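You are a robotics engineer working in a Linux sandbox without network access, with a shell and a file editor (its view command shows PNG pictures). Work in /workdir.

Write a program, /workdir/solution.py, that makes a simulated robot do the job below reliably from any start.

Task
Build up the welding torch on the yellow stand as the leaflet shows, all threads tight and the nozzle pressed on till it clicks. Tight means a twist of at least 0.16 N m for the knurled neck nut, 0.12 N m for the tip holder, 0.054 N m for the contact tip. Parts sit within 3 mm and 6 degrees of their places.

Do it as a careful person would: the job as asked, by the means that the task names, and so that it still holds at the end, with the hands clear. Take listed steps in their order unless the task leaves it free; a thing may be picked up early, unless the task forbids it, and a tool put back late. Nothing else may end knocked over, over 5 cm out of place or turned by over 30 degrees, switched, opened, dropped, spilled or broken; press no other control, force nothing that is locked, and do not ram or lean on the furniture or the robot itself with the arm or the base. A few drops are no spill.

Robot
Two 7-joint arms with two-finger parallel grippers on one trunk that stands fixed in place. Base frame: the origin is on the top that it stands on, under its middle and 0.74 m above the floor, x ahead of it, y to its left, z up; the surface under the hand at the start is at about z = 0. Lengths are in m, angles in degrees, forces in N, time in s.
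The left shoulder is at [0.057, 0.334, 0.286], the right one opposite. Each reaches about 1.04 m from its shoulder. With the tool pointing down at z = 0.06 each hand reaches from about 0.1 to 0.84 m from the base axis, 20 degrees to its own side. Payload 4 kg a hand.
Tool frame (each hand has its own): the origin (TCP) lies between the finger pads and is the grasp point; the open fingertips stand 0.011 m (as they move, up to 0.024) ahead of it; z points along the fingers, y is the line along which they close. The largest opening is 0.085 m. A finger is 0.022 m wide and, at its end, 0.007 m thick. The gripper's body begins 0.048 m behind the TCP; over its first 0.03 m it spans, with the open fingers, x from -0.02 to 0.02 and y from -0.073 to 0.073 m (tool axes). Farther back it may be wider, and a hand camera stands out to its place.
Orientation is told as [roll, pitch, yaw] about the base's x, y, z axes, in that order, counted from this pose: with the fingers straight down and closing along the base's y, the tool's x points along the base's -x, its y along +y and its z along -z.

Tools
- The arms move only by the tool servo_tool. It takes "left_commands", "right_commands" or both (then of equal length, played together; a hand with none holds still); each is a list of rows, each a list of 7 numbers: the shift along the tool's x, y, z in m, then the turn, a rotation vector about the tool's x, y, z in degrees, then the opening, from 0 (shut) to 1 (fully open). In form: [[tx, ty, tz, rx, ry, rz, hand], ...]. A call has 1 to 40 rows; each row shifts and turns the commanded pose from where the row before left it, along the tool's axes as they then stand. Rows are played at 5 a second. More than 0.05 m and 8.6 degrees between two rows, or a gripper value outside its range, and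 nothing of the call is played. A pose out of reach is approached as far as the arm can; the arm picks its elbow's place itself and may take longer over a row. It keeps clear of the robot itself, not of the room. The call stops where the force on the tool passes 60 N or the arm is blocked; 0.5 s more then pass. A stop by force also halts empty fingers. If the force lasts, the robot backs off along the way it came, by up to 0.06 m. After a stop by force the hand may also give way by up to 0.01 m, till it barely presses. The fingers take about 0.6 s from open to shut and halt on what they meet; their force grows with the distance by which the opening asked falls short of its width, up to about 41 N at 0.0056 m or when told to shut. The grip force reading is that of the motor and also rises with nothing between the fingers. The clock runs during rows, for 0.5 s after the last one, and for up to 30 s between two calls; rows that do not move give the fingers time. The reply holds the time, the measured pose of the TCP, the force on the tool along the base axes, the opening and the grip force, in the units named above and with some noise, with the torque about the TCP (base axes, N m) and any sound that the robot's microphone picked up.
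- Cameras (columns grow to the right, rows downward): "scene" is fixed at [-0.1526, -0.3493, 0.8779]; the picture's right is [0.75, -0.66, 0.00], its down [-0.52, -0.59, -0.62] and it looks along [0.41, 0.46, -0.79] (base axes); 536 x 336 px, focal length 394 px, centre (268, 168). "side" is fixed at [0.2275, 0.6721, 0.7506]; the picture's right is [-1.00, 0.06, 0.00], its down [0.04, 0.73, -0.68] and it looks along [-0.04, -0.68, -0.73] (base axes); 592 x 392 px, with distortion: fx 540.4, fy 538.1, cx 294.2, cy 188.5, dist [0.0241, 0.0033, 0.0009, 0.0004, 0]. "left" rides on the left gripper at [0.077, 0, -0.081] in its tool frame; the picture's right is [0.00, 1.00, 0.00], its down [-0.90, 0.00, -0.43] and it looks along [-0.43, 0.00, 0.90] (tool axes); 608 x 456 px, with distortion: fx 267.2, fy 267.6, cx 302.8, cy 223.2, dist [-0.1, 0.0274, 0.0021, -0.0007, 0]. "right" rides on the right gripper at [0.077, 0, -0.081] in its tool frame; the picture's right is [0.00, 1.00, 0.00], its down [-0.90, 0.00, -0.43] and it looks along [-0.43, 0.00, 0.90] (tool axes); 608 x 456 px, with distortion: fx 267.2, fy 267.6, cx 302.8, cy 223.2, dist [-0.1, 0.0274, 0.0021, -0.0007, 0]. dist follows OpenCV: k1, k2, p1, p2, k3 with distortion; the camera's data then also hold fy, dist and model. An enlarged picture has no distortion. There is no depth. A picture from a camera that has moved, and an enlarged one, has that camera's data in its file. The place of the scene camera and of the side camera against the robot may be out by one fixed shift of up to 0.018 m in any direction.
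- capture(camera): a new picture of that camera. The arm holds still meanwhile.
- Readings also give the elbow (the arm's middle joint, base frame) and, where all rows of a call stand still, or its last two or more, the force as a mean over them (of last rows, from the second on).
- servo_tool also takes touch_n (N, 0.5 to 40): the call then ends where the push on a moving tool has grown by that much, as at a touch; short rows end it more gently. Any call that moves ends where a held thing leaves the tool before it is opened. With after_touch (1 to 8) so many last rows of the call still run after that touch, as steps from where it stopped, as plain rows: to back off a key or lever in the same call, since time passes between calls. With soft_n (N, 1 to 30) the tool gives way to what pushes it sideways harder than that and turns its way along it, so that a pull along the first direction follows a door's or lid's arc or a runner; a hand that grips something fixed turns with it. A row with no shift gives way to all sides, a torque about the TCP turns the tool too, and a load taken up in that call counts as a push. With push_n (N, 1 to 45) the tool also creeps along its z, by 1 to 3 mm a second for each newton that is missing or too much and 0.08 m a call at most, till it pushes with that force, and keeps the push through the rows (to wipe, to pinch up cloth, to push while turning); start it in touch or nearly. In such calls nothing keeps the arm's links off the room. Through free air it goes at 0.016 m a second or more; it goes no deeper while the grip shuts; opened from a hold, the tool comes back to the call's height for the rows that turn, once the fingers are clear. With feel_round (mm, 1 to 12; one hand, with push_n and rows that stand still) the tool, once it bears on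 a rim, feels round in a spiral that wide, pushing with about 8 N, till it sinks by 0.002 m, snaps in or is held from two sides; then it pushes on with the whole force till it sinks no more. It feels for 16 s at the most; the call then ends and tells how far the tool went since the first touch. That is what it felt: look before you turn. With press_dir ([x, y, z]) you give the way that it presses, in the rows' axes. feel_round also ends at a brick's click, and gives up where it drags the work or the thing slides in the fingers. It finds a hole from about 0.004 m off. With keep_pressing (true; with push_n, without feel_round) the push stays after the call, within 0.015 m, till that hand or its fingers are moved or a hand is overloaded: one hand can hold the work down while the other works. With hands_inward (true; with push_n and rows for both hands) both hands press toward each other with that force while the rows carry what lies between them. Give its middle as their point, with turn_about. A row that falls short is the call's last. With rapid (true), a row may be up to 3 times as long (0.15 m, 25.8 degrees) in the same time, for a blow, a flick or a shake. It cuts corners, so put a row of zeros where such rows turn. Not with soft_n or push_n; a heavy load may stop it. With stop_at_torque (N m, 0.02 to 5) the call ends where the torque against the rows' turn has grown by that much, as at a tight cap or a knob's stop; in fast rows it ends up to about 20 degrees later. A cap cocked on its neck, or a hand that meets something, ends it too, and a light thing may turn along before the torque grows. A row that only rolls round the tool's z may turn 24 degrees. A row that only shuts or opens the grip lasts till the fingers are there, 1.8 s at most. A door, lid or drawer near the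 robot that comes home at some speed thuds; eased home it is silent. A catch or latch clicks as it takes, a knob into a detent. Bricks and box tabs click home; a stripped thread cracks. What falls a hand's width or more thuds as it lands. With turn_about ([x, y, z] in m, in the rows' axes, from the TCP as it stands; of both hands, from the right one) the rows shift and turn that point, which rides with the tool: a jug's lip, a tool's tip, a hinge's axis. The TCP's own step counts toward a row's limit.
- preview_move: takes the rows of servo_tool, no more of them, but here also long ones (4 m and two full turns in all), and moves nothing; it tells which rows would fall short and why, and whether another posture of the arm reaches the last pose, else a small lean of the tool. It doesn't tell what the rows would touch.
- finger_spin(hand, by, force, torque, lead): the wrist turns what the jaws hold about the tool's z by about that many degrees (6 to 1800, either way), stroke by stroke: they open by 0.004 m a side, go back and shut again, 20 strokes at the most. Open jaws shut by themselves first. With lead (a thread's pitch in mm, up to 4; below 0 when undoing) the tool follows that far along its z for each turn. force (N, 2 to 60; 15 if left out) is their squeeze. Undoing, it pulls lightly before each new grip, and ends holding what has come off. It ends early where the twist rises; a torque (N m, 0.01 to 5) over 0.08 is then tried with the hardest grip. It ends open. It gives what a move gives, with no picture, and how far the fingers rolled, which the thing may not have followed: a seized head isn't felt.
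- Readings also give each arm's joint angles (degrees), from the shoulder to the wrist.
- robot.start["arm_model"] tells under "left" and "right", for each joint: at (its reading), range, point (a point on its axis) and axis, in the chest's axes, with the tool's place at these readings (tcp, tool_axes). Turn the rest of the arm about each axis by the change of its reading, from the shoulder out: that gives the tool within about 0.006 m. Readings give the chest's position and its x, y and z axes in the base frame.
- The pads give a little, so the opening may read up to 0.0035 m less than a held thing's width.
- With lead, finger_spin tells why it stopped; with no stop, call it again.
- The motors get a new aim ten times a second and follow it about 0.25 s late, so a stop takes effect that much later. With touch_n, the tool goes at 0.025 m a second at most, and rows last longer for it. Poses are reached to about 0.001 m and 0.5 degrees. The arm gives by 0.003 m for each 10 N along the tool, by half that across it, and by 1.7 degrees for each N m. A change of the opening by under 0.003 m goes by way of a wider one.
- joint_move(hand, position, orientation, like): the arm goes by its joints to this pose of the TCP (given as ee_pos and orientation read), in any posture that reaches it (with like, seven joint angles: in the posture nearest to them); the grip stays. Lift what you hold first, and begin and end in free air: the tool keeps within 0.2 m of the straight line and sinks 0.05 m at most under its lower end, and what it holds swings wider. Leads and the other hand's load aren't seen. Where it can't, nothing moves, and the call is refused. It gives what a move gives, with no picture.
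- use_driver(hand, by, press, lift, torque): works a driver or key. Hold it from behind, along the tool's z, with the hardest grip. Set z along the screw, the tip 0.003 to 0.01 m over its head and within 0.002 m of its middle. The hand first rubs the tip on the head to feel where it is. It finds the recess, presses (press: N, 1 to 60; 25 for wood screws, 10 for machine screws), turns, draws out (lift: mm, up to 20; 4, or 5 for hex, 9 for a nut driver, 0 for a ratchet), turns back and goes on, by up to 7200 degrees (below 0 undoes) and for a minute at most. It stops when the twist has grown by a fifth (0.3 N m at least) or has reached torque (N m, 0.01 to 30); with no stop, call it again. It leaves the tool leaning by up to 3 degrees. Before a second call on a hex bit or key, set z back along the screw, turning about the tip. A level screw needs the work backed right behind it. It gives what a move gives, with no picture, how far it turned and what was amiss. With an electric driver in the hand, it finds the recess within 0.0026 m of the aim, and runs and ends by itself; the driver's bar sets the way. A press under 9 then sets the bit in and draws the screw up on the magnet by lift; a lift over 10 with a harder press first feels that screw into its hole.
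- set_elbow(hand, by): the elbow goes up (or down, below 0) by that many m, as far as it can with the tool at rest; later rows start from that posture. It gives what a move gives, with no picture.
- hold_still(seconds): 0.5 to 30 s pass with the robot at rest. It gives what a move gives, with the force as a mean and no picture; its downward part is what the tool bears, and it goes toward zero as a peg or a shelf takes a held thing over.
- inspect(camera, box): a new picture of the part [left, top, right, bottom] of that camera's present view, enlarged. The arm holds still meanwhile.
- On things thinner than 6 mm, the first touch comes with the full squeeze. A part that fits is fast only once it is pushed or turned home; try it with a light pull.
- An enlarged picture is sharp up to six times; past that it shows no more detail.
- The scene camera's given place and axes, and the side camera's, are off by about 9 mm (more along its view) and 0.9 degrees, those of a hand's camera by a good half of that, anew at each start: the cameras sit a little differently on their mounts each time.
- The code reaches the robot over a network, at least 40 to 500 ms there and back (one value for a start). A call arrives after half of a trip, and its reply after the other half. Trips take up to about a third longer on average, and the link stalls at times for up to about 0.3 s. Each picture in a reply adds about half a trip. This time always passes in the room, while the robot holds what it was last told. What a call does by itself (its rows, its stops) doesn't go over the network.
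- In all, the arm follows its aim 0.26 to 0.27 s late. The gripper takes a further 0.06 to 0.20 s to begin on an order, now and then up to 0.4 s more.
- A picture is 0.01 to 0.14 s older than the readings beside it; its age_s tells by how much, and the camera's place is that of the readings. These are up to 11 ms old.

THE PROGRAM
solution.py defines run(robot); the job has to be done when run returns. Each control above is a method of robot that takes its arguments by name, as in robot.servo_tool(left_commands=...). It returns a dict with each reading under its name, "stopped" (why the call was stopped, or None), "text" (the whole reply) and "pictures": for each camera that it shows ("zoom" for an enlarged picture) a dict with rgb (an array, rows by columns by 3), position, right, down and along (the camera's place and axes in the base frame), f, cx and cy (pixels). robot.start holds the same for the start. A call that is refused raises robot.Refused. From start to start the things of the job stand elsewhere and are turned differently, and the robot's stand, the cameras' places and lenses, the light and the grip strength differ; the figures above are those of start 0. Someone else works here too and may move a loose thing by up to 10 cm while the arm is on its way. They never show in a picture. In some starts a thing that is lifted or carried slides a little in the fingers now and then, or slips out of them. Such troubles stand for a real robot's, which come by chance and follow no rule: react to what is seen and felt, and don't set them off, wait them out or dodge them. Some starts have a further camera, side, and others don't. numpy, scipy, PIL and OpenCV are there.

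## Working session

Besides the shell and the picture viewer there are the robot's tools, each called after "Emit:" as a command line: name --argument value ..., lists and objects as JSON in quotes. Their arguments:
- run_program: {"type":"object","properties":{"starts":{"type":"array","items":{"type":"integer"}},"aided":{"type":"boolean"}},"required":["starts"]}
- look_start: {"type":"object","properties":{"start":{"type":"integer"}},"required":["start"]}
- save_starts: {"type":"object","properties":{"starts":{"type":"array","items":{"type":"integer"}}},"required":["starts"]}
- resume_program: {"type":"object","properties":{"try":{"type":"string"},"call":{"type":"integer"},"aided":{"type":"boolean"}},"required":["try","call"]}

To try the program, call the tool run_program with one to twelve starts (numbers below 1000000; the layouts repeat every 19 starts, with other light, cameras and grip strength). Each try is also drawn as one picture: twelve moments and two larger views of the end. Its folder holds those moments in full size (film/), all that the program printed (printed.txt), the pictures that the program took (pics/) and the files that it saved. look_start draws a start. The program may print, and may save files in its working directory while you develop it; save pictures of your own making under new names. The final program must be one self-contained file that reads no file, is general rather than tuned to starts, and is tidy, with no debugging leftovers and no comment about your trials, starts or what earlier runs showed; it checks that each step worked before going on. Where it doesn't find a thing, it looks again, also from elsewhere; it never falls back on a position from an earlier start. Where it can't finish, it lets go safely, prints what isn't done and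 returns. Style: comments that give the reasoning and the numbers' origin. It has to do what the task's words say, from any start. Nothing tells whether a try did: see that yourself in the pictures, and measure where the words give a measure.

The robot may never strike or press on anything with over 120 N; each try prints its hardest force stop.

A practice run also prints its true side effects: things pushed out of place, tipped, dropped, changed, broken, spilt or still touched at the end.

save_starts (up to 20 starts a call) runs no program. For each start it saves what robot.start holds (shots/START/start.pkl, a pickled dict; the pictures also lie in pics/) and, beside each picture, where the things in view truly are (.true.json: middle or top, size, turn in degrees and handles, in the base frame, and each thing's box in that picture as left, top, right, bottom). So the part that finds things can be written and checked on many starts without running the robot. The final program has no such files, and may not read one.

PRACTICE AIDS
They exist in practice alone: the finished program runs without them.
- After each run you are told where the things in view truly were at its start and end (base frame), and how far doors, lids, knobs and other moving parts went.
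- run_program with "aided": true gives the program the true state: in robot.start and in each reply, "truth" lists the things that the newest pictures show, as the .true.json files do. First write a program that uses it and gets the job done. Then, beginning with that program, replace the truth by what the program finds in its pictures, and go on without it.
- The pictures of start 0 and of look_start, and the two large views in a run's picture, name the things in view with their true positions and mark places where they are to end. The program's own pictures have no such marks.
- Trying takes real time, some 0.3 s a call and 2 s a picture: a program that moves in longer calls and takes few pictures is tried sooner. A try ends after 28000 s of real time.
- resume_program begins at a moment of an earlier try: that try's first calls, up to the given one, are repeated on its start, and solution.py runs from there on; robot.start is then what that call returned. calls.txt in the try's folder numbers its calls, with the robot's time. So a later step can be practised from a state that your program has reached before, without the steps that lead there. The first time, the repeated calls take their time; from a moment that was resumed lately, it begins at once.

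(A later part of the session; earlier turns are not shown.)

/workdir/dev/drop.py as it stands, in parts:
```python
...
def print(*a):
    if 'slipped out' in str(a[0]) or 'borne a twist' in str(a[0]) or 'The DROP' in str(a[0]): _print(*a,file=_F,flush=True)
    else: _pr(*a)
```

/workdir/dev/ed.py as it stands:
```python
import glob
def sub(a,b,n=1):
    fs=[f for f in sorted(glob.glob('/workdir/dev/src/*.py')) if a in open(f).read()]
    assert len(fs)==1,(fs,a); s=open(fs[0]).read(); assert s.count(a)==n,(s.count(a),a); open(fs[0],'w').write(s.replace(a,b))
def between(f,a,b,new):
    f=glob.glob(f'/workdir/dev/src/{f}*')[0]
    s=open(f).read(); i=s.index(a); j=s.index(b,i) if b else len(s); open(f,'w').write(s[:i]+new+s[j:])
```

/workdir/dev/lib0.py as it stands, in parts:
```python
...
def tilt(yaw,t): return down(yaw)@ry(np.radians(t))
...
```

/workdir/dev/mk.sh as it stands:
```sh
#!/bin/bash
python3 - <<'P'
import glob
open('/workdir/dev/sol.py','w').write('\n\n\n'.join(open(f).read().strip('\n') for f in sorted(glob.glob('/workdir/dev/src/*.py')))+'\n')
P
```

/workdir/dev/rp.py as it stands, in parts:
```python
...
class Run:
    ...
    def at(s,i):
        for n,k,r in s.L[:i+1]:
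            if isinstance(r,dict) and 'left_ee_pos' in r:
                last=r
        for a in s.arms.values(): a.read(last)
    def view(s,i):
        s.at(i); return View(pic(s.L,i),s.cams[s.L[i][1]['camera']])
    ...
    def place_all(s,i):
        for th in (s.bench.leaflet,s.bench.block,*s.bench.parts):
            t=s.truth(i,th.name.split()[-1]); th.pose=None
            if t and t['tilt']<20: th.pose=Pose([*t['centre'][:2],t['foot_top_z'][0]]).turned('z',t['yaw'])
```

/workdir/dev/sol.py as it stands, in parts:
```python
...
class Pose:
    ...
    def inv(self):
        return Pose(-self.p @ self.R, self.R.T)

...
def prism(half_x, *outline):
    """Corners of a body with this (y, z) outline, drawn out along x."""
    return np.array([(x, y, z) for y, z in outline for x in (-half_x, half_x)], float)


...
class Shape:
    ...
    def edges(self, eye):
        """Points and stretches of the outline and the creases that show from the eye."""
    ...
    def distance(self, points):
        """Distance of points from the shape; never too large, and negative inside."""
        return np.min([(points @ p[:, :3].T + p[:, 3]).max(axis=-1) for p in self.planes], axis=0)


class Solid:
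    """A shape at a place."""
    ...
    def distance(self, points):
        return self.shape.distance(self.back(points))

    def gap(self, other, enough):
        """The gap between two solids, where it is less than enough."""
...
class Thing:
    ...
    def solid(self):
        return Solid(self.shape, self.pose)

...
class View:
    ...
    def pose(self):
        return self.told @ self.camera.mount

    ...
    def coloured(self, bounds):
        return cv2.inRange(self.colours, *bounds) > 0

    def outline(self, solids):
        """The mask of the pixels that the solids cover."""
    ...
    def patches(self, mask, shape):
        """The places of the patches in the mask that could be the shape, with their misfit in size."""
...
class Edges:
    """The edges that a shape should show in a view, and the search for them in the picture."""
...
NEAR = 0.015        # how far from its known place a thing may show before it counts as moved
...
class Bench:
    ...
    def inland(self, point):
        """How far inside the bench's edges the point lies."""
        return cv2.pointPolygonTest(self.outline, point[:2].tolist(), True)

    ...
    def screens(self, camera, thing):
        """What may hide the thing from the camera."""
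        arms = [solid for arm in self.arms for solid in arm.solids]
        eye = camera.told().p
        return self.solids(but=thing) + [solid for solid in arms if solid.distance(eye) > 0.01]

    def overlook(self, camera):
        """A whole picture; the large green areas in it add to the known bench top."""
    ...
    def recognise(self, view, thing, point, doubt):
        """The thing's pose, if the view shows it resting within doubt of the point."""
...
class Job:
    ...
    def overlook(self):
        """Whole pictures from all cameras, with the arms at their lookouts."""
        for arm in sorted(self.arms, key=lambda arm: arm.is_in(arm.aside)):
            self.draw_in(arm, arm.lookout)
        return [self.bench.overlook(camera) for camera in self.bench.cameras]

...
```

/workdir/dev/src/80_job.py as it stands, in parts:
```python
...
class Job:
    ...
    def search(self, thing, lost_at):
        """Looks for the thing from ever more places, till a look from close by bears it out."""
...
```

View /workdir/dev/m.png

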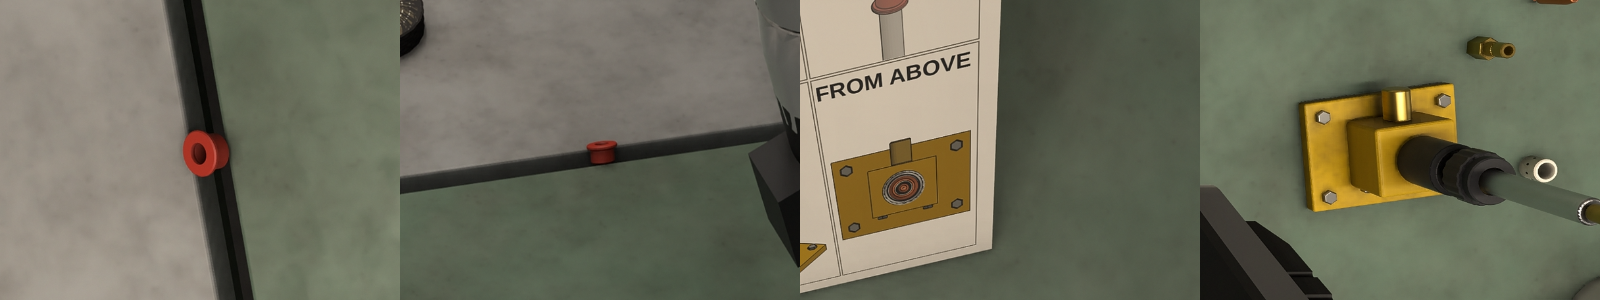

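```bash
cd /workdir/dev; export OMP_NUM_THREADS=1 OPENBLAS_NUM_THREADS=1; grep -n "leaflet" ../runs/037_start151/log.txt | cut -c1-160;  grep "reco diffuser" ../runs/035_start127/log.txt | grep OK| cut -c1-160; cat > v40.py <<'E'
from rp import *
R=Run('037_start151'); B=R.bench; part=R.parts['diffuser']; ims=[]
for i,pt in ((50,(0.5869,0.0664)),(450,(0.7334,0.093)),(452,(0.7377,0.0956)),(456,(0.7132,0.0831)),(458,(0.7144,0.0825)),(477,(0.7143,0.0875))):
    R.at(i); R.place_all(i); part.pose=None
    v=R.view(i); v.screens=[s for s in B.screens(v.camera,part) if v.outline([s]).any()]
    P=B.recognise(v,part,np.array([*pt,0.007]),NEAR); print(i,P and B.leaflet.pose.inv()(P(part.shape.middle)),P and B.leaflet.solid.gap(Solid(part.shape,P),0.01))
    im=v.rgb.copy()
    if P:
        for s,c in((False,(0,0,255)),(True,(255,0,0))):
            for u in Edges(v,part.shape,P,s).at: cv2.circle(im,tuple(map(int,u)),1,c,-1)
    ims.append(cv2.resize(im,(480,360)))
cv2.imwrite('m.png',np.vstack([np.hstack(ims[:3]),np.hstack(ims[3:])])[...,::-1])
E
python v40.py
```

```text
1: #9 t18 reco leaflet ri OK s0.96 sh0.60 c0.85 alt0.00 [0.6563 0.1587 0.1312] tilt0.2 err [ 6.3 -4.3 -1.8] T0 1.3s
8: #41 t84 reco leaflet ri OK s0.95 sh0.61 c0.85 alt0.00 [0.6515 0.1643 0.1325] tilt0.0 err [ 1.5  1.3 -0.5] T0 1.2s
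 #48 t84 reco diffuser le OK s0.69 sh0.34 c1.00 alt0.55 [0.5162 0.1021 0.0095] tilt90.0 err [223.2 106.1   2.5] T0 0.3s
 #230 t604 reco diffuser le OK s0.83 sh1.00 c0.51 alt0.43 [ 0.2923 -0.0037  0.007 ] tilt0.0 err [-0.7  0.3  0. ] T0 0.3s
 #232 t609 reco diffuser le OK s0.73 sh1.00 c0.68 alt0.43 [ 0.2934 -0.0039  0.007 ] tilt0.0 err [0.4 0.1 0. ] T0 0.2s
50 None None
450 [ 0.0676 -0.0812  0.0095] -0.0012272413359521689
452 [ 0.0773 -0.0805  0.0095] -0.0012272413359521689
456 [ 0.05   -0.0889  0.0095] -0.0020593223124748695
458 [ 0.051  -0.0896  0.0095] -0.0023242931459281427
477 [ 0.0546 -0.0891  0.0095] -0.002155305275940376
```

View /workdir/dev/m.png

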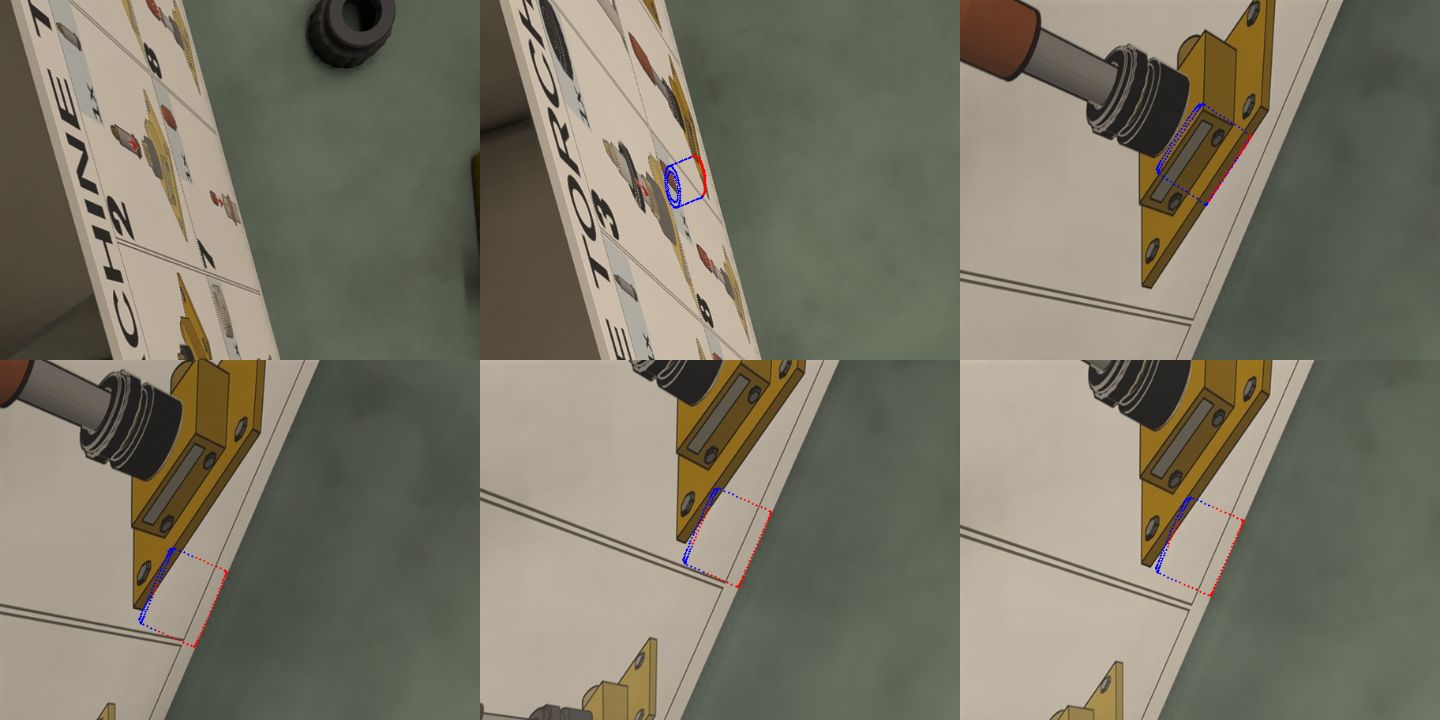

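```bash
cd /workdir/dev; awk '/def look_round/{p=1} /def take_stock/{p=0} p' src/80_job.py; cat > a3.py <<'E'
import re,glob,numpy as np
rows=[]
for f in sorted(glob.glob('/workdir/runs/0[23]*/log.txt')):
    if int(f.split('/')[-2][:3])<24: continue
    for l in open(f):
        m=re.search(r'#(\d+) t\d+ reco (\w+) (\w+) OK s(\S+) sh(\S+) c(\S+) alt\S+ \[(.*?)\] tilt(\S+) err \[(.*?)\] T(\d+)',l)
        if m and m[2] not in('leaflet','stand'): rows.append((f.split('/')[-2],m[1],m[2],m[3],float(m[4]),float(m[5]),float(m[6]),m[7],m[8],m[10],round(np.linalg.norm(np.array(m[9].split(),float)))))
print(len(rows))
for r in rows:
    if r[-1]>15: print('FALSE',*r)
T=[r for r in rows if r[-1]<=15]
print('true with low share');
for r in T:
    if r[5]<0.5: print(*r)
E
python a3.py
```

```text
    def look_round(self, camera, part):
        """Measures the part's neighbours, then the part; tells if that was seen in its place."""
        bench = self.bench
        for thing in (bench.block, *self.undone):
            if (thing.pose and thing is not part and thing.solid.distance(part.middle) < 0.1
                    and camera in bench.watchers(thing, thing.pose)
                    and not bench.spot(camera, thing, thing.middle, NEAR)):
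                bench.refind(thing, [bench.overlook(camera)])
        return bench.spot(camera, part, part.middle, NEAR)

    def look_again(self, part):
        """Finds the part anew; tells if it was still about in its place."""
        middle = part.middle
        if not (self.look_closely(part) or self.search(part, middle)):
            raise Trouble("it is nowhere to be seen")
        return norm(part.middle - middle) < NEAR

    def find_on_torch(self, part):
        """A part that left the fingers over the torch may well have stayed on it, or on its rim."""
        bench = self.bench
        if not part.pose or part in bench.torch():
            part.pose = part.pose or bench.on_torch(part.rest)
            found = bench.measure_on_torch(part, part.pose)
            if not found and any(self.vantages(part.middle, 0.28, 55)):
                found = (bench.measure_on_torch(part, part.pose)
                         or bench.measure_on_torch(part, bench.on_torch(part.rim)))
            part.pose = found

    # ------------------------------------------------------------ taking and putting

    def mount(self, part):
        """Brings the part to the torch and makes it fast; after a mishap it begins again."""
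        self.shunned, lost_at, mishap, in_vain = [], self.bench.stand.pose.p, False, 0
        for _ in range(ATTEMPTS):
            try:
                if mishap:
                    self.take_stock(part)
                    mishap = False
                if not (part.pose or self.search(part, lost_at)):
                    break
                # What twice would not go fast is not sitting right, and is set on anew.
                if not self.is_on(part) or in_vain == 2:
                    in_vain = 0
                    self.move(part, self.torch_place(part))
                if self.is_on(part):
                    in_vain += 1
                    if part.pitch or part.snaps:
                        self.fasten(part)
                    return
            except (Trouble, self.robot.Refused) as trouble:
                print(f"The {part.name}: {trouble}.")
                self.tried, self.shunned, mishap = [], self.shunned + self.tried, True
                lost_at = min((arm.tool.p for arm in self.arms), key=lambda p: p[2])
        else:
            raise Trouble(f"the {part.name} will not go on")
        raise Trouble(f"the {part.name} is nowhere to be seen")

1897
FALSE 024_start0 59 tip le 0.53 0.37 1.0 0.1862 0.2917 0.016  0.0 0 368
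FALSE 024_start0 314 tip le 0.81 0.41 0.91 0.18   0.2956 0.005  90.0 0 372
FALSE 029_start41 410 neck sc 0.53 0.57 0.22  0.1142 -0.2072  0.0399 50.0 0 141
FALSE 029_start41 426 neck ri 0.51 0.71 0.61  0.2244 -0.1942  0.0205 94.0 0 134
FALSE 029_start41 470 neck le 0.56 0.65 0.4  0.1726 -0.1019  0.0646 0.0 0 85
FALSE 029_start41 763 neck ri 0.48 0.52 0.91  0.1786 -0.0861  0.0576 36.0 0 97
FALSE 029_start41 830 neck ri 0.52 0.73 0.54  0.1822 -0.1052  0.0216 96.0 0 122
FALSE 029_start41 1145 neck ri 0.56 0.66 0.14  0.0348 -0.2176  0.0097 92.0 0 216
FALSE 029_start41 1174 neck sc 0.53 0.6 0.29  0.1131 -0.2068  0.0386 52.0 0 142
FALSE 029_start49 79 neck le 0.55 0.71 0.15  0.8104 -0.0999  0.0097 92.0 92 57
FALSE 029_start53 545 tip sc 0.9 0.82 0.64  0.1564 -0.1071  0.016  0.0 0 17
FALSE 033_start122 43 neck le 0.51 1.0 1.0  0.5569 -0.0278  0.0272 116.0 0 331
FALSE 035_start127 48 diffuser le 0.69 0.34 1.0 0.5162 0.1021 0.0095 90.0 0 247
FALSE 037_start142 51 diffuser le 0.54 0.34 0.53 0.6139 0.0921 0.0095 90.0 0 465
FALSE 037_start142 314 diffuser le 0.7 0.68 1.0 0.6292 0.0866 0.0095 90.0 0 468
FALSE 037_start142 316 diffuser le 0.5 0.57 0.99 0.6424 0.0874 0.0095 90.0 0 475
FALSE 037_start147 42 block ri 0.54 0.64 0.71 -0.1311 -0.2204  0.012  0.0 0 990
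FALSE 037_start151 50 diffuser le 0.48 0.37 0.95 0.5869 0.0664 0.007  0.0 0 509
FALSE 037_start151 57 tip le 0.76 0.36 0.13 0.7736 0.093  0.005  90.0 0 188
FALSE 037_start151 450 diffuser le 0.61 0.29 0.81 0.7334 0.093  0.0095 90.0 0 657
FALSE 037_start151 452 diffuser ri 0.65 0.36 0.13 0.7377 0.0956 0.0095 90.0 0 661
FALSE 037_start151 456 diffuser ri 0.63 0.41 0.93 0.7132 0.0831 0.0095 90.0 0 634
FALSE 037_start151 458 diffuser ri 0.61 0.46 0.97 0.7144 0.0825 0.0095 90.0 0 635
FALSE 037_start151 466 diffuser ri 0.72 0.35 0.98 0.7125 0.085  0.0095 90.0 0 634
FALSE 037_start151 474 diffuser ri 0.75 0.3 0.94 0.7155 0.0875 0.0095 90.0 0 638
FALSE 037_start151 477 diffuser ri 0.75 0.3 0.95 0.7143 0.0875 0.0095 90.0 0 637
FALSE 037_start151 480 diffuser ri 0.75 0.3 0.94 0.7155 0.0874 0.0095 90.0 0 638
FALSE 037_start151 483 diffuser ri 0.75 0.3 0.96 0.7117 0.0874 0.0095 90.0 0 634
FALSE 037_start151 486 diffuser ri 0.75 0.3 0.97 0.7111 0.0872 0.0095 90.0 0 633
FALSE 037_start151 489 diffuser ri 0.75 0.3 0.97 0.7117 0.087  0.0095 90.0 0 634
FALSE 037_start151 492 diffuser ri 0.75 0.3 0.98 0.7103 0.0868 0.0095 90.0 0 633
FALSE 037_start151 495 diffuser ri 0.75 0.3 0.98 0.7105 0.0866 0.0095 90.0 0 633
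FALSE 037_start151 498 diffuser ri 0.74 0.3 0.97 0.7106 0.0869 0.0095 90.0 0 633
FALSE 037_start151 501 diffuser ri 0.73 0.3 0.97 0.7103 0.087  0.0095 90.0 0 633
true with low share
024_start8 44 neck ri 0.85 0.32 0.14  0.8318 -0.2068  0.065  0.0 0 1
024_start8 205 nozzle le 0.98 0.31 0.14  0.2938 -0.0554  0.0335 0.0 0 1
028_start2 114 neck ri 0.65 0.41 0.2  0.7449 -0.0873  0.0097 92.0 110 13
028_start2 117 neck ri 0.59 0.49 0.17  0.7458 -0.085   0.0097 92.0 110 12
028_start9 69 tip ri 0.93 0.43 0.82  0.8514 -0.067   0.005  90.0 90 1
029_start52 94 nut ri 0.75 0.48 0.6  0.735  -0.0868  0.0095 0.0 0 1
029_start56 151 nozzle le 0.91 0.35 0.18  0.3394 -0.1096  0.0335 0.0 0 2
030_start53 206 diffuser ri 0.78 0.42 0.19 0.153 0.138 0.007 0.0 0 1
033_start114 73 tip le 0.78 0.39 0.26  0.191  -0.0756  0.0256 0.0 0 1
033_start122 117 neck ri 0.81 0.36 0.36  0.8352 -0.2081  0.065  0.0 0 3
033_start123 94 nozzle ri 0.82 0.48 0.77  0.2078 -0.0293  0.0335 0.0 0 1
035_start127 257 block ri 0.96 0.37 0.52  0.6913 -0.0622  0.012  0.0 0 2
035_start130 44 neck ri 0.84 0.38 0.22  0.2907 -0.5305  0.065  0.0 0 2
035_start131 102 insulator le 0.76 0.42 0.37 0.5522 0.2041 0.007  0.0 0 1
035_start131 110 insulator le 0.7 0.43 0.37 0.5519 0.2041 0.007  0.0 0 2
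035_start132 132 nozzle le 0.83 0.35 0.24  0.3391 -0.1083  0.0335 0.0 0 3
035_start133 62 tip le 0.78 0.46 0.24  0.1908 -0.0765  0.0256 0.0 0 1
037_start139 80 neck ri 0.83 0.38 0.26 -0.0361 -0.3076  0.0097 92.0 92 2
037_start141 166 nozzle le 0.99 0.3 0.31  0.2942 -0.0553  0.0335 0.0 0 1
037_start142 54 tip sc 0.9 0.46 0.63  0.8546 -0.0676  0.005  90.0 90 3
037_start142 83 tip ri 0.76 0.27 0.24  0.8513 -0.0665  0.005  90.0 90 1
037_start144 47 nozzle ri 0.95 0.39 0.59  0.0713 -0.0685  0.0335 0.0 0 3
037_start146 335 block ri 0.72 0.33 0.31  0.6922 -0.063   0.012  0.0 0 1
037_start151 250 nozzle le 0.83 0.43 0.37  0.339  -0.1089  0.0335 0.0 0 2
```

```bash
cd /workdir/dev; export OMP_NUM_THREADS=1 OPENBLAS_NUM_THREADS=1; grep "reco block\|reco neck\|PLAN torch" ../runs/037_start147/log.txt | cut -c1-150 | head -12; echo; grep "reco block\|reco neck\|PLAN torch" ../runs/033_start122/log.txt | cut -c1-150 | grep -v " NO " | head; echo; grep -A12 "#314 " ../runs/037_start142/log.txt | cut -c1-170; echo; grep -h "reco block .. OK" ../runs/03*/log.txt | awk '{print substr($7,1,4)}' | sort | uniq -c | tr '\n' ' '; cat > v41.py <<'E'
from rp import *
ims=[]
for run,i,name,pt,d in (('037_start147',42,'block',(-0.1311,-0.2204),0.03),('033_start122',43,'neck',(0.5569,-0.0278),0.04),('037_start142',316,'diffuser',(0.6424,0.0874),NEAR)):
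    R=Run(run); B=R.bench; part=R.parts.get(name,B.block)
    R.at(i); R.place_all(i); part.pose=None
    v=R.view(i); v.screens=[s for s in B.screens(v.camera,part) if v.outline([s]).any()]
    P=B.recognise(v,part,np.array([*pt,0.007]),d); print(i,P and P.p)
    im=v.rgb.copy()
    if P:
        for s,c in((False,(0,0,255)),(True,(255,0,0))):
            for u in Edges(v,part.shape,P,s).at: cv2.circle(im,tuple(map(int,u)),1,c,-1)
    ims.append(cv2.resize(im,(480,360)))
cv2.imwrite('m.png',np.hstack(ims[:3])[...,::-1])
E
python v41.py
```

```text
 #42 t85 reco block ri OK s0.54 sh0.64 c0.71 alt0.00 [-0.1311 -0.2204  0.012 ] tilt0.0 err [-988.1  -57.4    0. ] T0 0.3s
 #43 t85 reco neck le NO s0.42 sh0.73 c1.00 alt0.47 [ 0.4844 -0.0761  0.0193] tilt92.0 err [-400.6   74.9  -45.7] T0 4.7s
 #44 t85 reco neck ri NO s0.50 sh0.36 c1.00 alt0.43 [ 0.4798 -0.0703  0.0097] tilt92.0 err [-405.2   80.7  -55.3] T0 4.5s
 #45 t85 reco neck ri NO s0.47 sh1.00 c0.38 alt0.40 [ 0.4416 -0.1429  0.0206] tilt90.0 err [-443.4    8.1  -44.4] T0 4.6s
 #46 t85 reco neck ri NO s0.36 sh1.00 c0.00 alt0.00 [ 0.2754 -0.1762  0.055 ] tilt0.0 err [-609.6  -25.2  -10. ] T0 1.7s
 #47 t85 reco neck ri NO s0.16 sh1.00 c0.00 alt0.00 [ 0.7394 -0.0867  0.055 ] tilt0.0 err [-145.6   64.3  -10. ] T0 2.1s
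 #48 t85 reco neck le NO s0.64 sh0.88 c0.95 alt0.00 [ 0.4384 -0.1375  0.0103] tilt94.0 err [-446.6   13.5  -54.7] T0 4.0s
 #49 t85 reco neck le NO s0.30 sh1.00 c0.00 alt0.00 [ 0.7357 -0.0866  0.055 ] tilt0.0 err [-149.3   64.4  -10. ] T0 2.2s
 #50 t85 reco neck le NO s0.00 sh0.00 c0.00 alt0.00 [0.5162 0.2835 0.055 ] tilt0.0 err [-368.8  434.5  -10. ] T0 1.6s
 #51 t85 reco neck sc NO s0.05 sh1.00 c0.00 alt0.00 [-0.1487 -0.2275  0.079 ] tilt0.0 err [-1033.7   -76.5    14. ] T0 0.9s
 #62 t85 reco block ri NO s0.49 sh0.73 c0.68 alt0.00 [-0.1304 -0.2074  0.012 ] tilt0.0 err [-987.4  -44.4    0. ] T0 0.3s
 #63 t85 reco block ri OK s0.85 sh0.58 c0.78 alt0.00 [ 0.8587 -0.1627  0.012 ] tilt0.0 err [1.7 0.3 0. ] T0 0.2s

 #42 t83 reco block ri OK s0.75 sh0.91 c0.79 alt0.00 [ 0.8092 -0.1877  0.012 ] tilt0.0 err [1.2 1.3 0. ] T0 0.3s
 #43 t83 reco neck le OK s0.51 sh1.00 c1.00 alt0.41 [ 0.5569 -0.0278  0.0272] tilt116.0 err [-276.1  178.2  -37.8] T0 5.8s
 #64 t83 reco block ri OK s0.74 sh0.91 c0.78 alt0.00 [ 0.8092 -0.1877  0.012 ] tilt0.0 err [1.2 1.3 0. ] T0 0.4s
PLAN torch neck left lean -80 [ 0.5505 -0.0338  0.0546] q [-23.  48. 103. -88.  28. 151.]
 #117 t219 reco neck ri OK s0.81 sh0.36 c0.36 alt0.23 [ 0.8352 -0.2081  0.065 ] tilt0.0 err [ 2.2 -2.1  0. ] T0 1.2s
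PLAN torch neck right lean 20 [ 0.8335 -0.2083  0.0808] q [ 9. 64. 44. -0. 52.  0.]
 #119 t230 reco block ri OK s0.87 sh1.00 c0.92 alt0.00 [ 0.8078 -0.1885  0.012 ] tilt0.0 err [-0.2  0.5  0. ] T0 0.1s
 #120 t230 reco neck ri OK s0.70 sh1.00 c0.89 alt0.17 [ 0.8324 -0.2064  0.065 ] tilt0.0 err [-0.6 -0.4  0. ] T0 0.6s
 #137 t274 reco block ri OK s0.60 sh1.00 c0.91 alt0.00 [ 0.8104 -0.1897  0.012 ] tilt0.0 err [ 2.4 -0.7  0. ] T0 0.1s
 #141 t283 reco block ri OK s0.79 sh1.00 c0.96 alt0.00 [ 0.8095 -0.1887  0.012 ] tilt0.0 err [1.5 0.3 0. ] T0 0.1s

 #314 t799 reco diffuser le OK s0.70 sh0.68 c1.00 alt0.28 [0.6292 0.0866 0.0095] tilt90.0 err [243.2 399.6   2.5] T0 0.2s
PLAN gas diffuser NONE
 #316 t825 reco diffuser le OK s0.50 sh0.57 c0.99 alt0.28 [0.6424 0.0874 0.0095] tilt90.0 err [256.4 400.4   2.5] T0 0.2s
PLAN gas diffuser left lean 80 [0.6535 0.0774 0.0285] q [-25.  70.  37.   3.  82.  18.] open 0.034 way 1.00 place 0
 #318 t846 reco diffuser le NO s0.26 sh0.62 c0.93 alt0.23 [0.6409 0.0876 0.0095] tilt90.0 err [254.9 400.6   2.5] T0 0.2s
The gas diffuser: the fingers closed to 0 mm, which is not its width.
PLAN gas diffuser right lean 90 [0.6502 0.0776 0.0294] q [32. 69. 39.  6. 67. 73.] open 0.034 way 1.00 place 0
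 #329 t898 reco diffuser ri NO s0.34 sh0.33 c0.90 alt0.20 [0.6381 0.0932 0.0095] tilt90.0 err [252.1 406.2   2.5] T0 0.1s
 #331 t904 reco diffuser ri NO s0.66 sh0.21 c0.92 alt0.23 [0.6375 0.0956 0.0095] tilt90.0 err [251.5 408.6   2.5] T0 0.2s
 #333 t904 reco diffuser ri NO s0.30 sh0.93 c0.90 alt0.17 [0.6567 0.264  0.0095] tilt90.0 err [270.7 577.    2.5] T0 0.2s
 #334 t904 reco diffuser ri NO s0.12 sh0.50 c0.00 alt0.00 [0.3614 0.0354 0.007 ] tilt0.0 err [-24.6 348.4   0. ] T0 0.2s
 #338 t921 reco diffuser le NO s0.41 sh0.24 c0.99 alt0.28 [0.6363 0.0954 0.0095] tilt90.0 err [250.3 408.4   2.5] T0 0.1s
 #340 t921 reco diffuser le NO s0.38 sh0.59 c0.92 alt0.06 [0.6564 0.262  0.0095] tilt90.0 err [270.4 575.    2.5] T0 0.2s

      3 s0.5      26 s0.6      52 s0.7     118 s0.8      40 s0.9 42 [-0.131 -0.231  0.   ]
43 [ 0.5508 -0.0771  0.0513]
316 [0.6353 0.0883 0.0095]
```

View /workdir/dev/m.png

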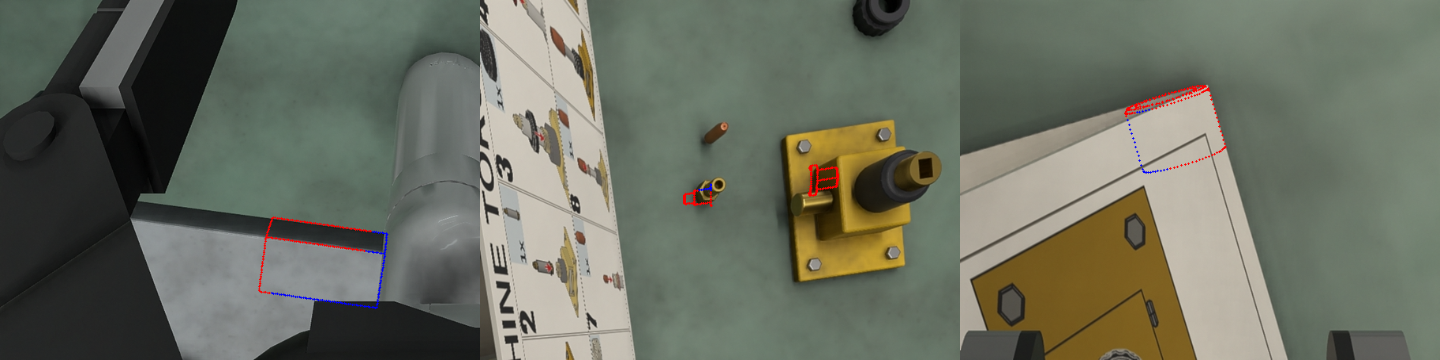

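```bash
cd /workdir/dev; export OMP_NUM_THREADS=1 OPENBLAS_NUM_THREADS=1; grep -n "prism(" src/*.py; cat > v42.py <<'E'
from rp import *
import sys
ims=[]
for run in ('037_start151','035_start127','037_start142','037_start147','035_start129','037_start150'):
    R=Run(run); B=R.bench; part=R.parts['diffuser']
    m=re.findall(r'#(\d+) t\d+ reco leaflet .. OK.*?\[(.*?)\]',R.txt)[1]; i=int(m[0]); R.at(i); R.place_all(i); lf=B.leaflet.pose
    for t in (B.block,*B.parts): t.pose=None
    v=R.view(i); v.screens=B.screens(v.camera,B.leaflet); B.outline=np.float32([[-9,-9],[9,-9],[9,9],[-9,9]])
    B.leaflet.pose=B.recognise(v,B.leaflet,np.array(m[1].split(),float),0.05); B.outline=B.outline[:0]
    caps=[j for j in range(1,i) if R.L[j][0]=='capture']
    for j in caps:
        v=R.view(j); v.camera.capture=lambda v=v:v; B.overlook(v.camera)
    out=[]
    for j in caps[len(caps)//2:]:
        view=R.view(j); view.screens=B.screens(view.camera,part)
        known = cv2.dilate(np.uint8(view.outline(view.screens)), np.ones((5, 5))) > 0
        L=[p for mis,p in view.patches(view.coloured(part.colour)&~known,part.shape) if B.inland(p)>-0.02]
        out.append((view.camera.name,len(L),sum(B.leaflet.solid.distance(p)<0.03 for p in L)))
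        if view.camera.name=='left' and len(ims)<3: im=view.rgb.copy(); im[known]//=3; ims.append(im)
    print(run,out,'inland',B.inland(np.array([-0.131,-0.22])))
cv2.imwrite('m.png',np.hstack(ims)[...,::-1])
E
python v42.py; cp m.png m2.png
cat > e10.py <<'E'
from ed import *
sub('''    """Corners of a body with this (y, z) outline, drawn out along x."""
    return np.array([(x, y, z) for y, z in outline for x in (-half_x, half_x)], float)
''','''    """A body with this (y, z) outline, drawn out along x in steps, since a lens bends long edges."""
    return np.array([(x, y, z) for y, z in outline for x in np.linspace(-half_x, half_x, 7)], float)
''')
E
python e10.py; ./mk.sh; python v42.py; python -c "
import cv2,numpy as np
cv2.imwrite('m.png',cv2.resize(np.vstack([cv2.imread('m2.png'),cv2.imread('m.png')]),None,fx=.8,fy=.8,interpolation=cv2.INTER_AREA))"
```

```text
src/10_geom.py:104:def prism(half_x, *outline):
src/20_things.py:131:    bodies = [prism(210, (-92, 0), (-92, 2.5), (59, 265), (62, 263)),
src/20_things.py:132:              prism(210, (-92, 0), (-92, 2.5), (96, 2.5), (96, 0))]
src/40_body.py:20:PALM = prism(14, (-18, -49), (18, -49), (44, -87), (38, -105), (-38, -105), (-44, -87))
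src/40_body.py:40:    fingers = [prism(11, (y, z), (y + 7, z), (y + 7, z - 38), (y, z - 38)),
src/40_body.py:41:               prism(7.5, (y + 7, z - 6), (y + 13.5, z - 7), (y + 13.5, z - 38), (y + 7, z - 38))]
src/40_body.py:42:    links = [prism(14, (y + 2, z - 38), (y + 15, z - 38), (y + 32, z - 47),
src/40_body.py:44:             prism(20, (y + 2, z - 60), (y + 15, z - 60), (21, -87), (8, -87))]
037_start151 [('left', 39, np.int64(29)), ('right', 29, np.int64(0)), ('scene', 6, np.int64(0)), ('side', 8, np.int64(0))] inland -0.022695756950105377
035_start127 [('left', 41, np.int64(36)), ('right', 5, np.int64(0)), ('scene', 4, np.int64(0)), ('side', 4, np.int64(0))] inland 0.09119218243129446
037_start142 [('left', 18, np.int64(3)), ('right', 7, np.int64(0)), ('scene', 4, np.int64(0)), ('side', 4, np.int64(1))] inland -0.007350124226347352
037_start147 [('left', 6, np.int64(1)), ('right', 4, np.int64(0)), ('scene', 6, np.int64(1)), ('side', 3, np.int64(0))] inland -0.007791245842309115
035_start129 [('left', 19, np.int64(0)), ('right', 5, np.int64(0)), ('scene', 3, np.int64(0)), ('side', 3, np.int64(0))] inland -0.011001927970059505
037_start150 [('left', 12, np.int64(0)), ('right', 5, np.int64(0)), ('scene', 8, np.int64(1)), ('side', 2, np.int64(0))] inland -0.030706312589880314
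037_start151 [('left', 12, np.int64(2)), ('right', 29, np.int64(0)), ('scene', 6, np.int64(0)), ('side', 8, np.int64(0))] inland -0.022695756950105377
035_start127 [('left', 7, np.int64(2)), ('right', 5, np.int64(0)), ('scene', 4, np.int64(0)), ('side', 4, np.int64(0))] inland 0.09119218243129446
037_start142 [('left', 21, np.int64(6)), ('right', 7, np.int64(0)), ('scene', 4, np.int64(0)), ('side', 4, np.int64(1))] inland -0.007350124226347352
037_start147 [('left', 8, np.int64(3)), ('right', 4, np.int64(0)), ('scene', 6, np.int64(1)), ('side', 3, np.int64(0))] inland -0.007791245842309115
035_start129 [('left', 19, np.int64(0)), ('right', 5, np.int64(0)), ('scene', 3, np.int64(0)), ('side', 3, np.int64(0))] inland -0.011001927970059505
037_start150 [('left', 12, np.int64(0)), ('right', 5, np.int64(0)), ('scene', 8, np.int64(1)), ('side', 2, np.int64(0))] inland -0.030706312589880314
```

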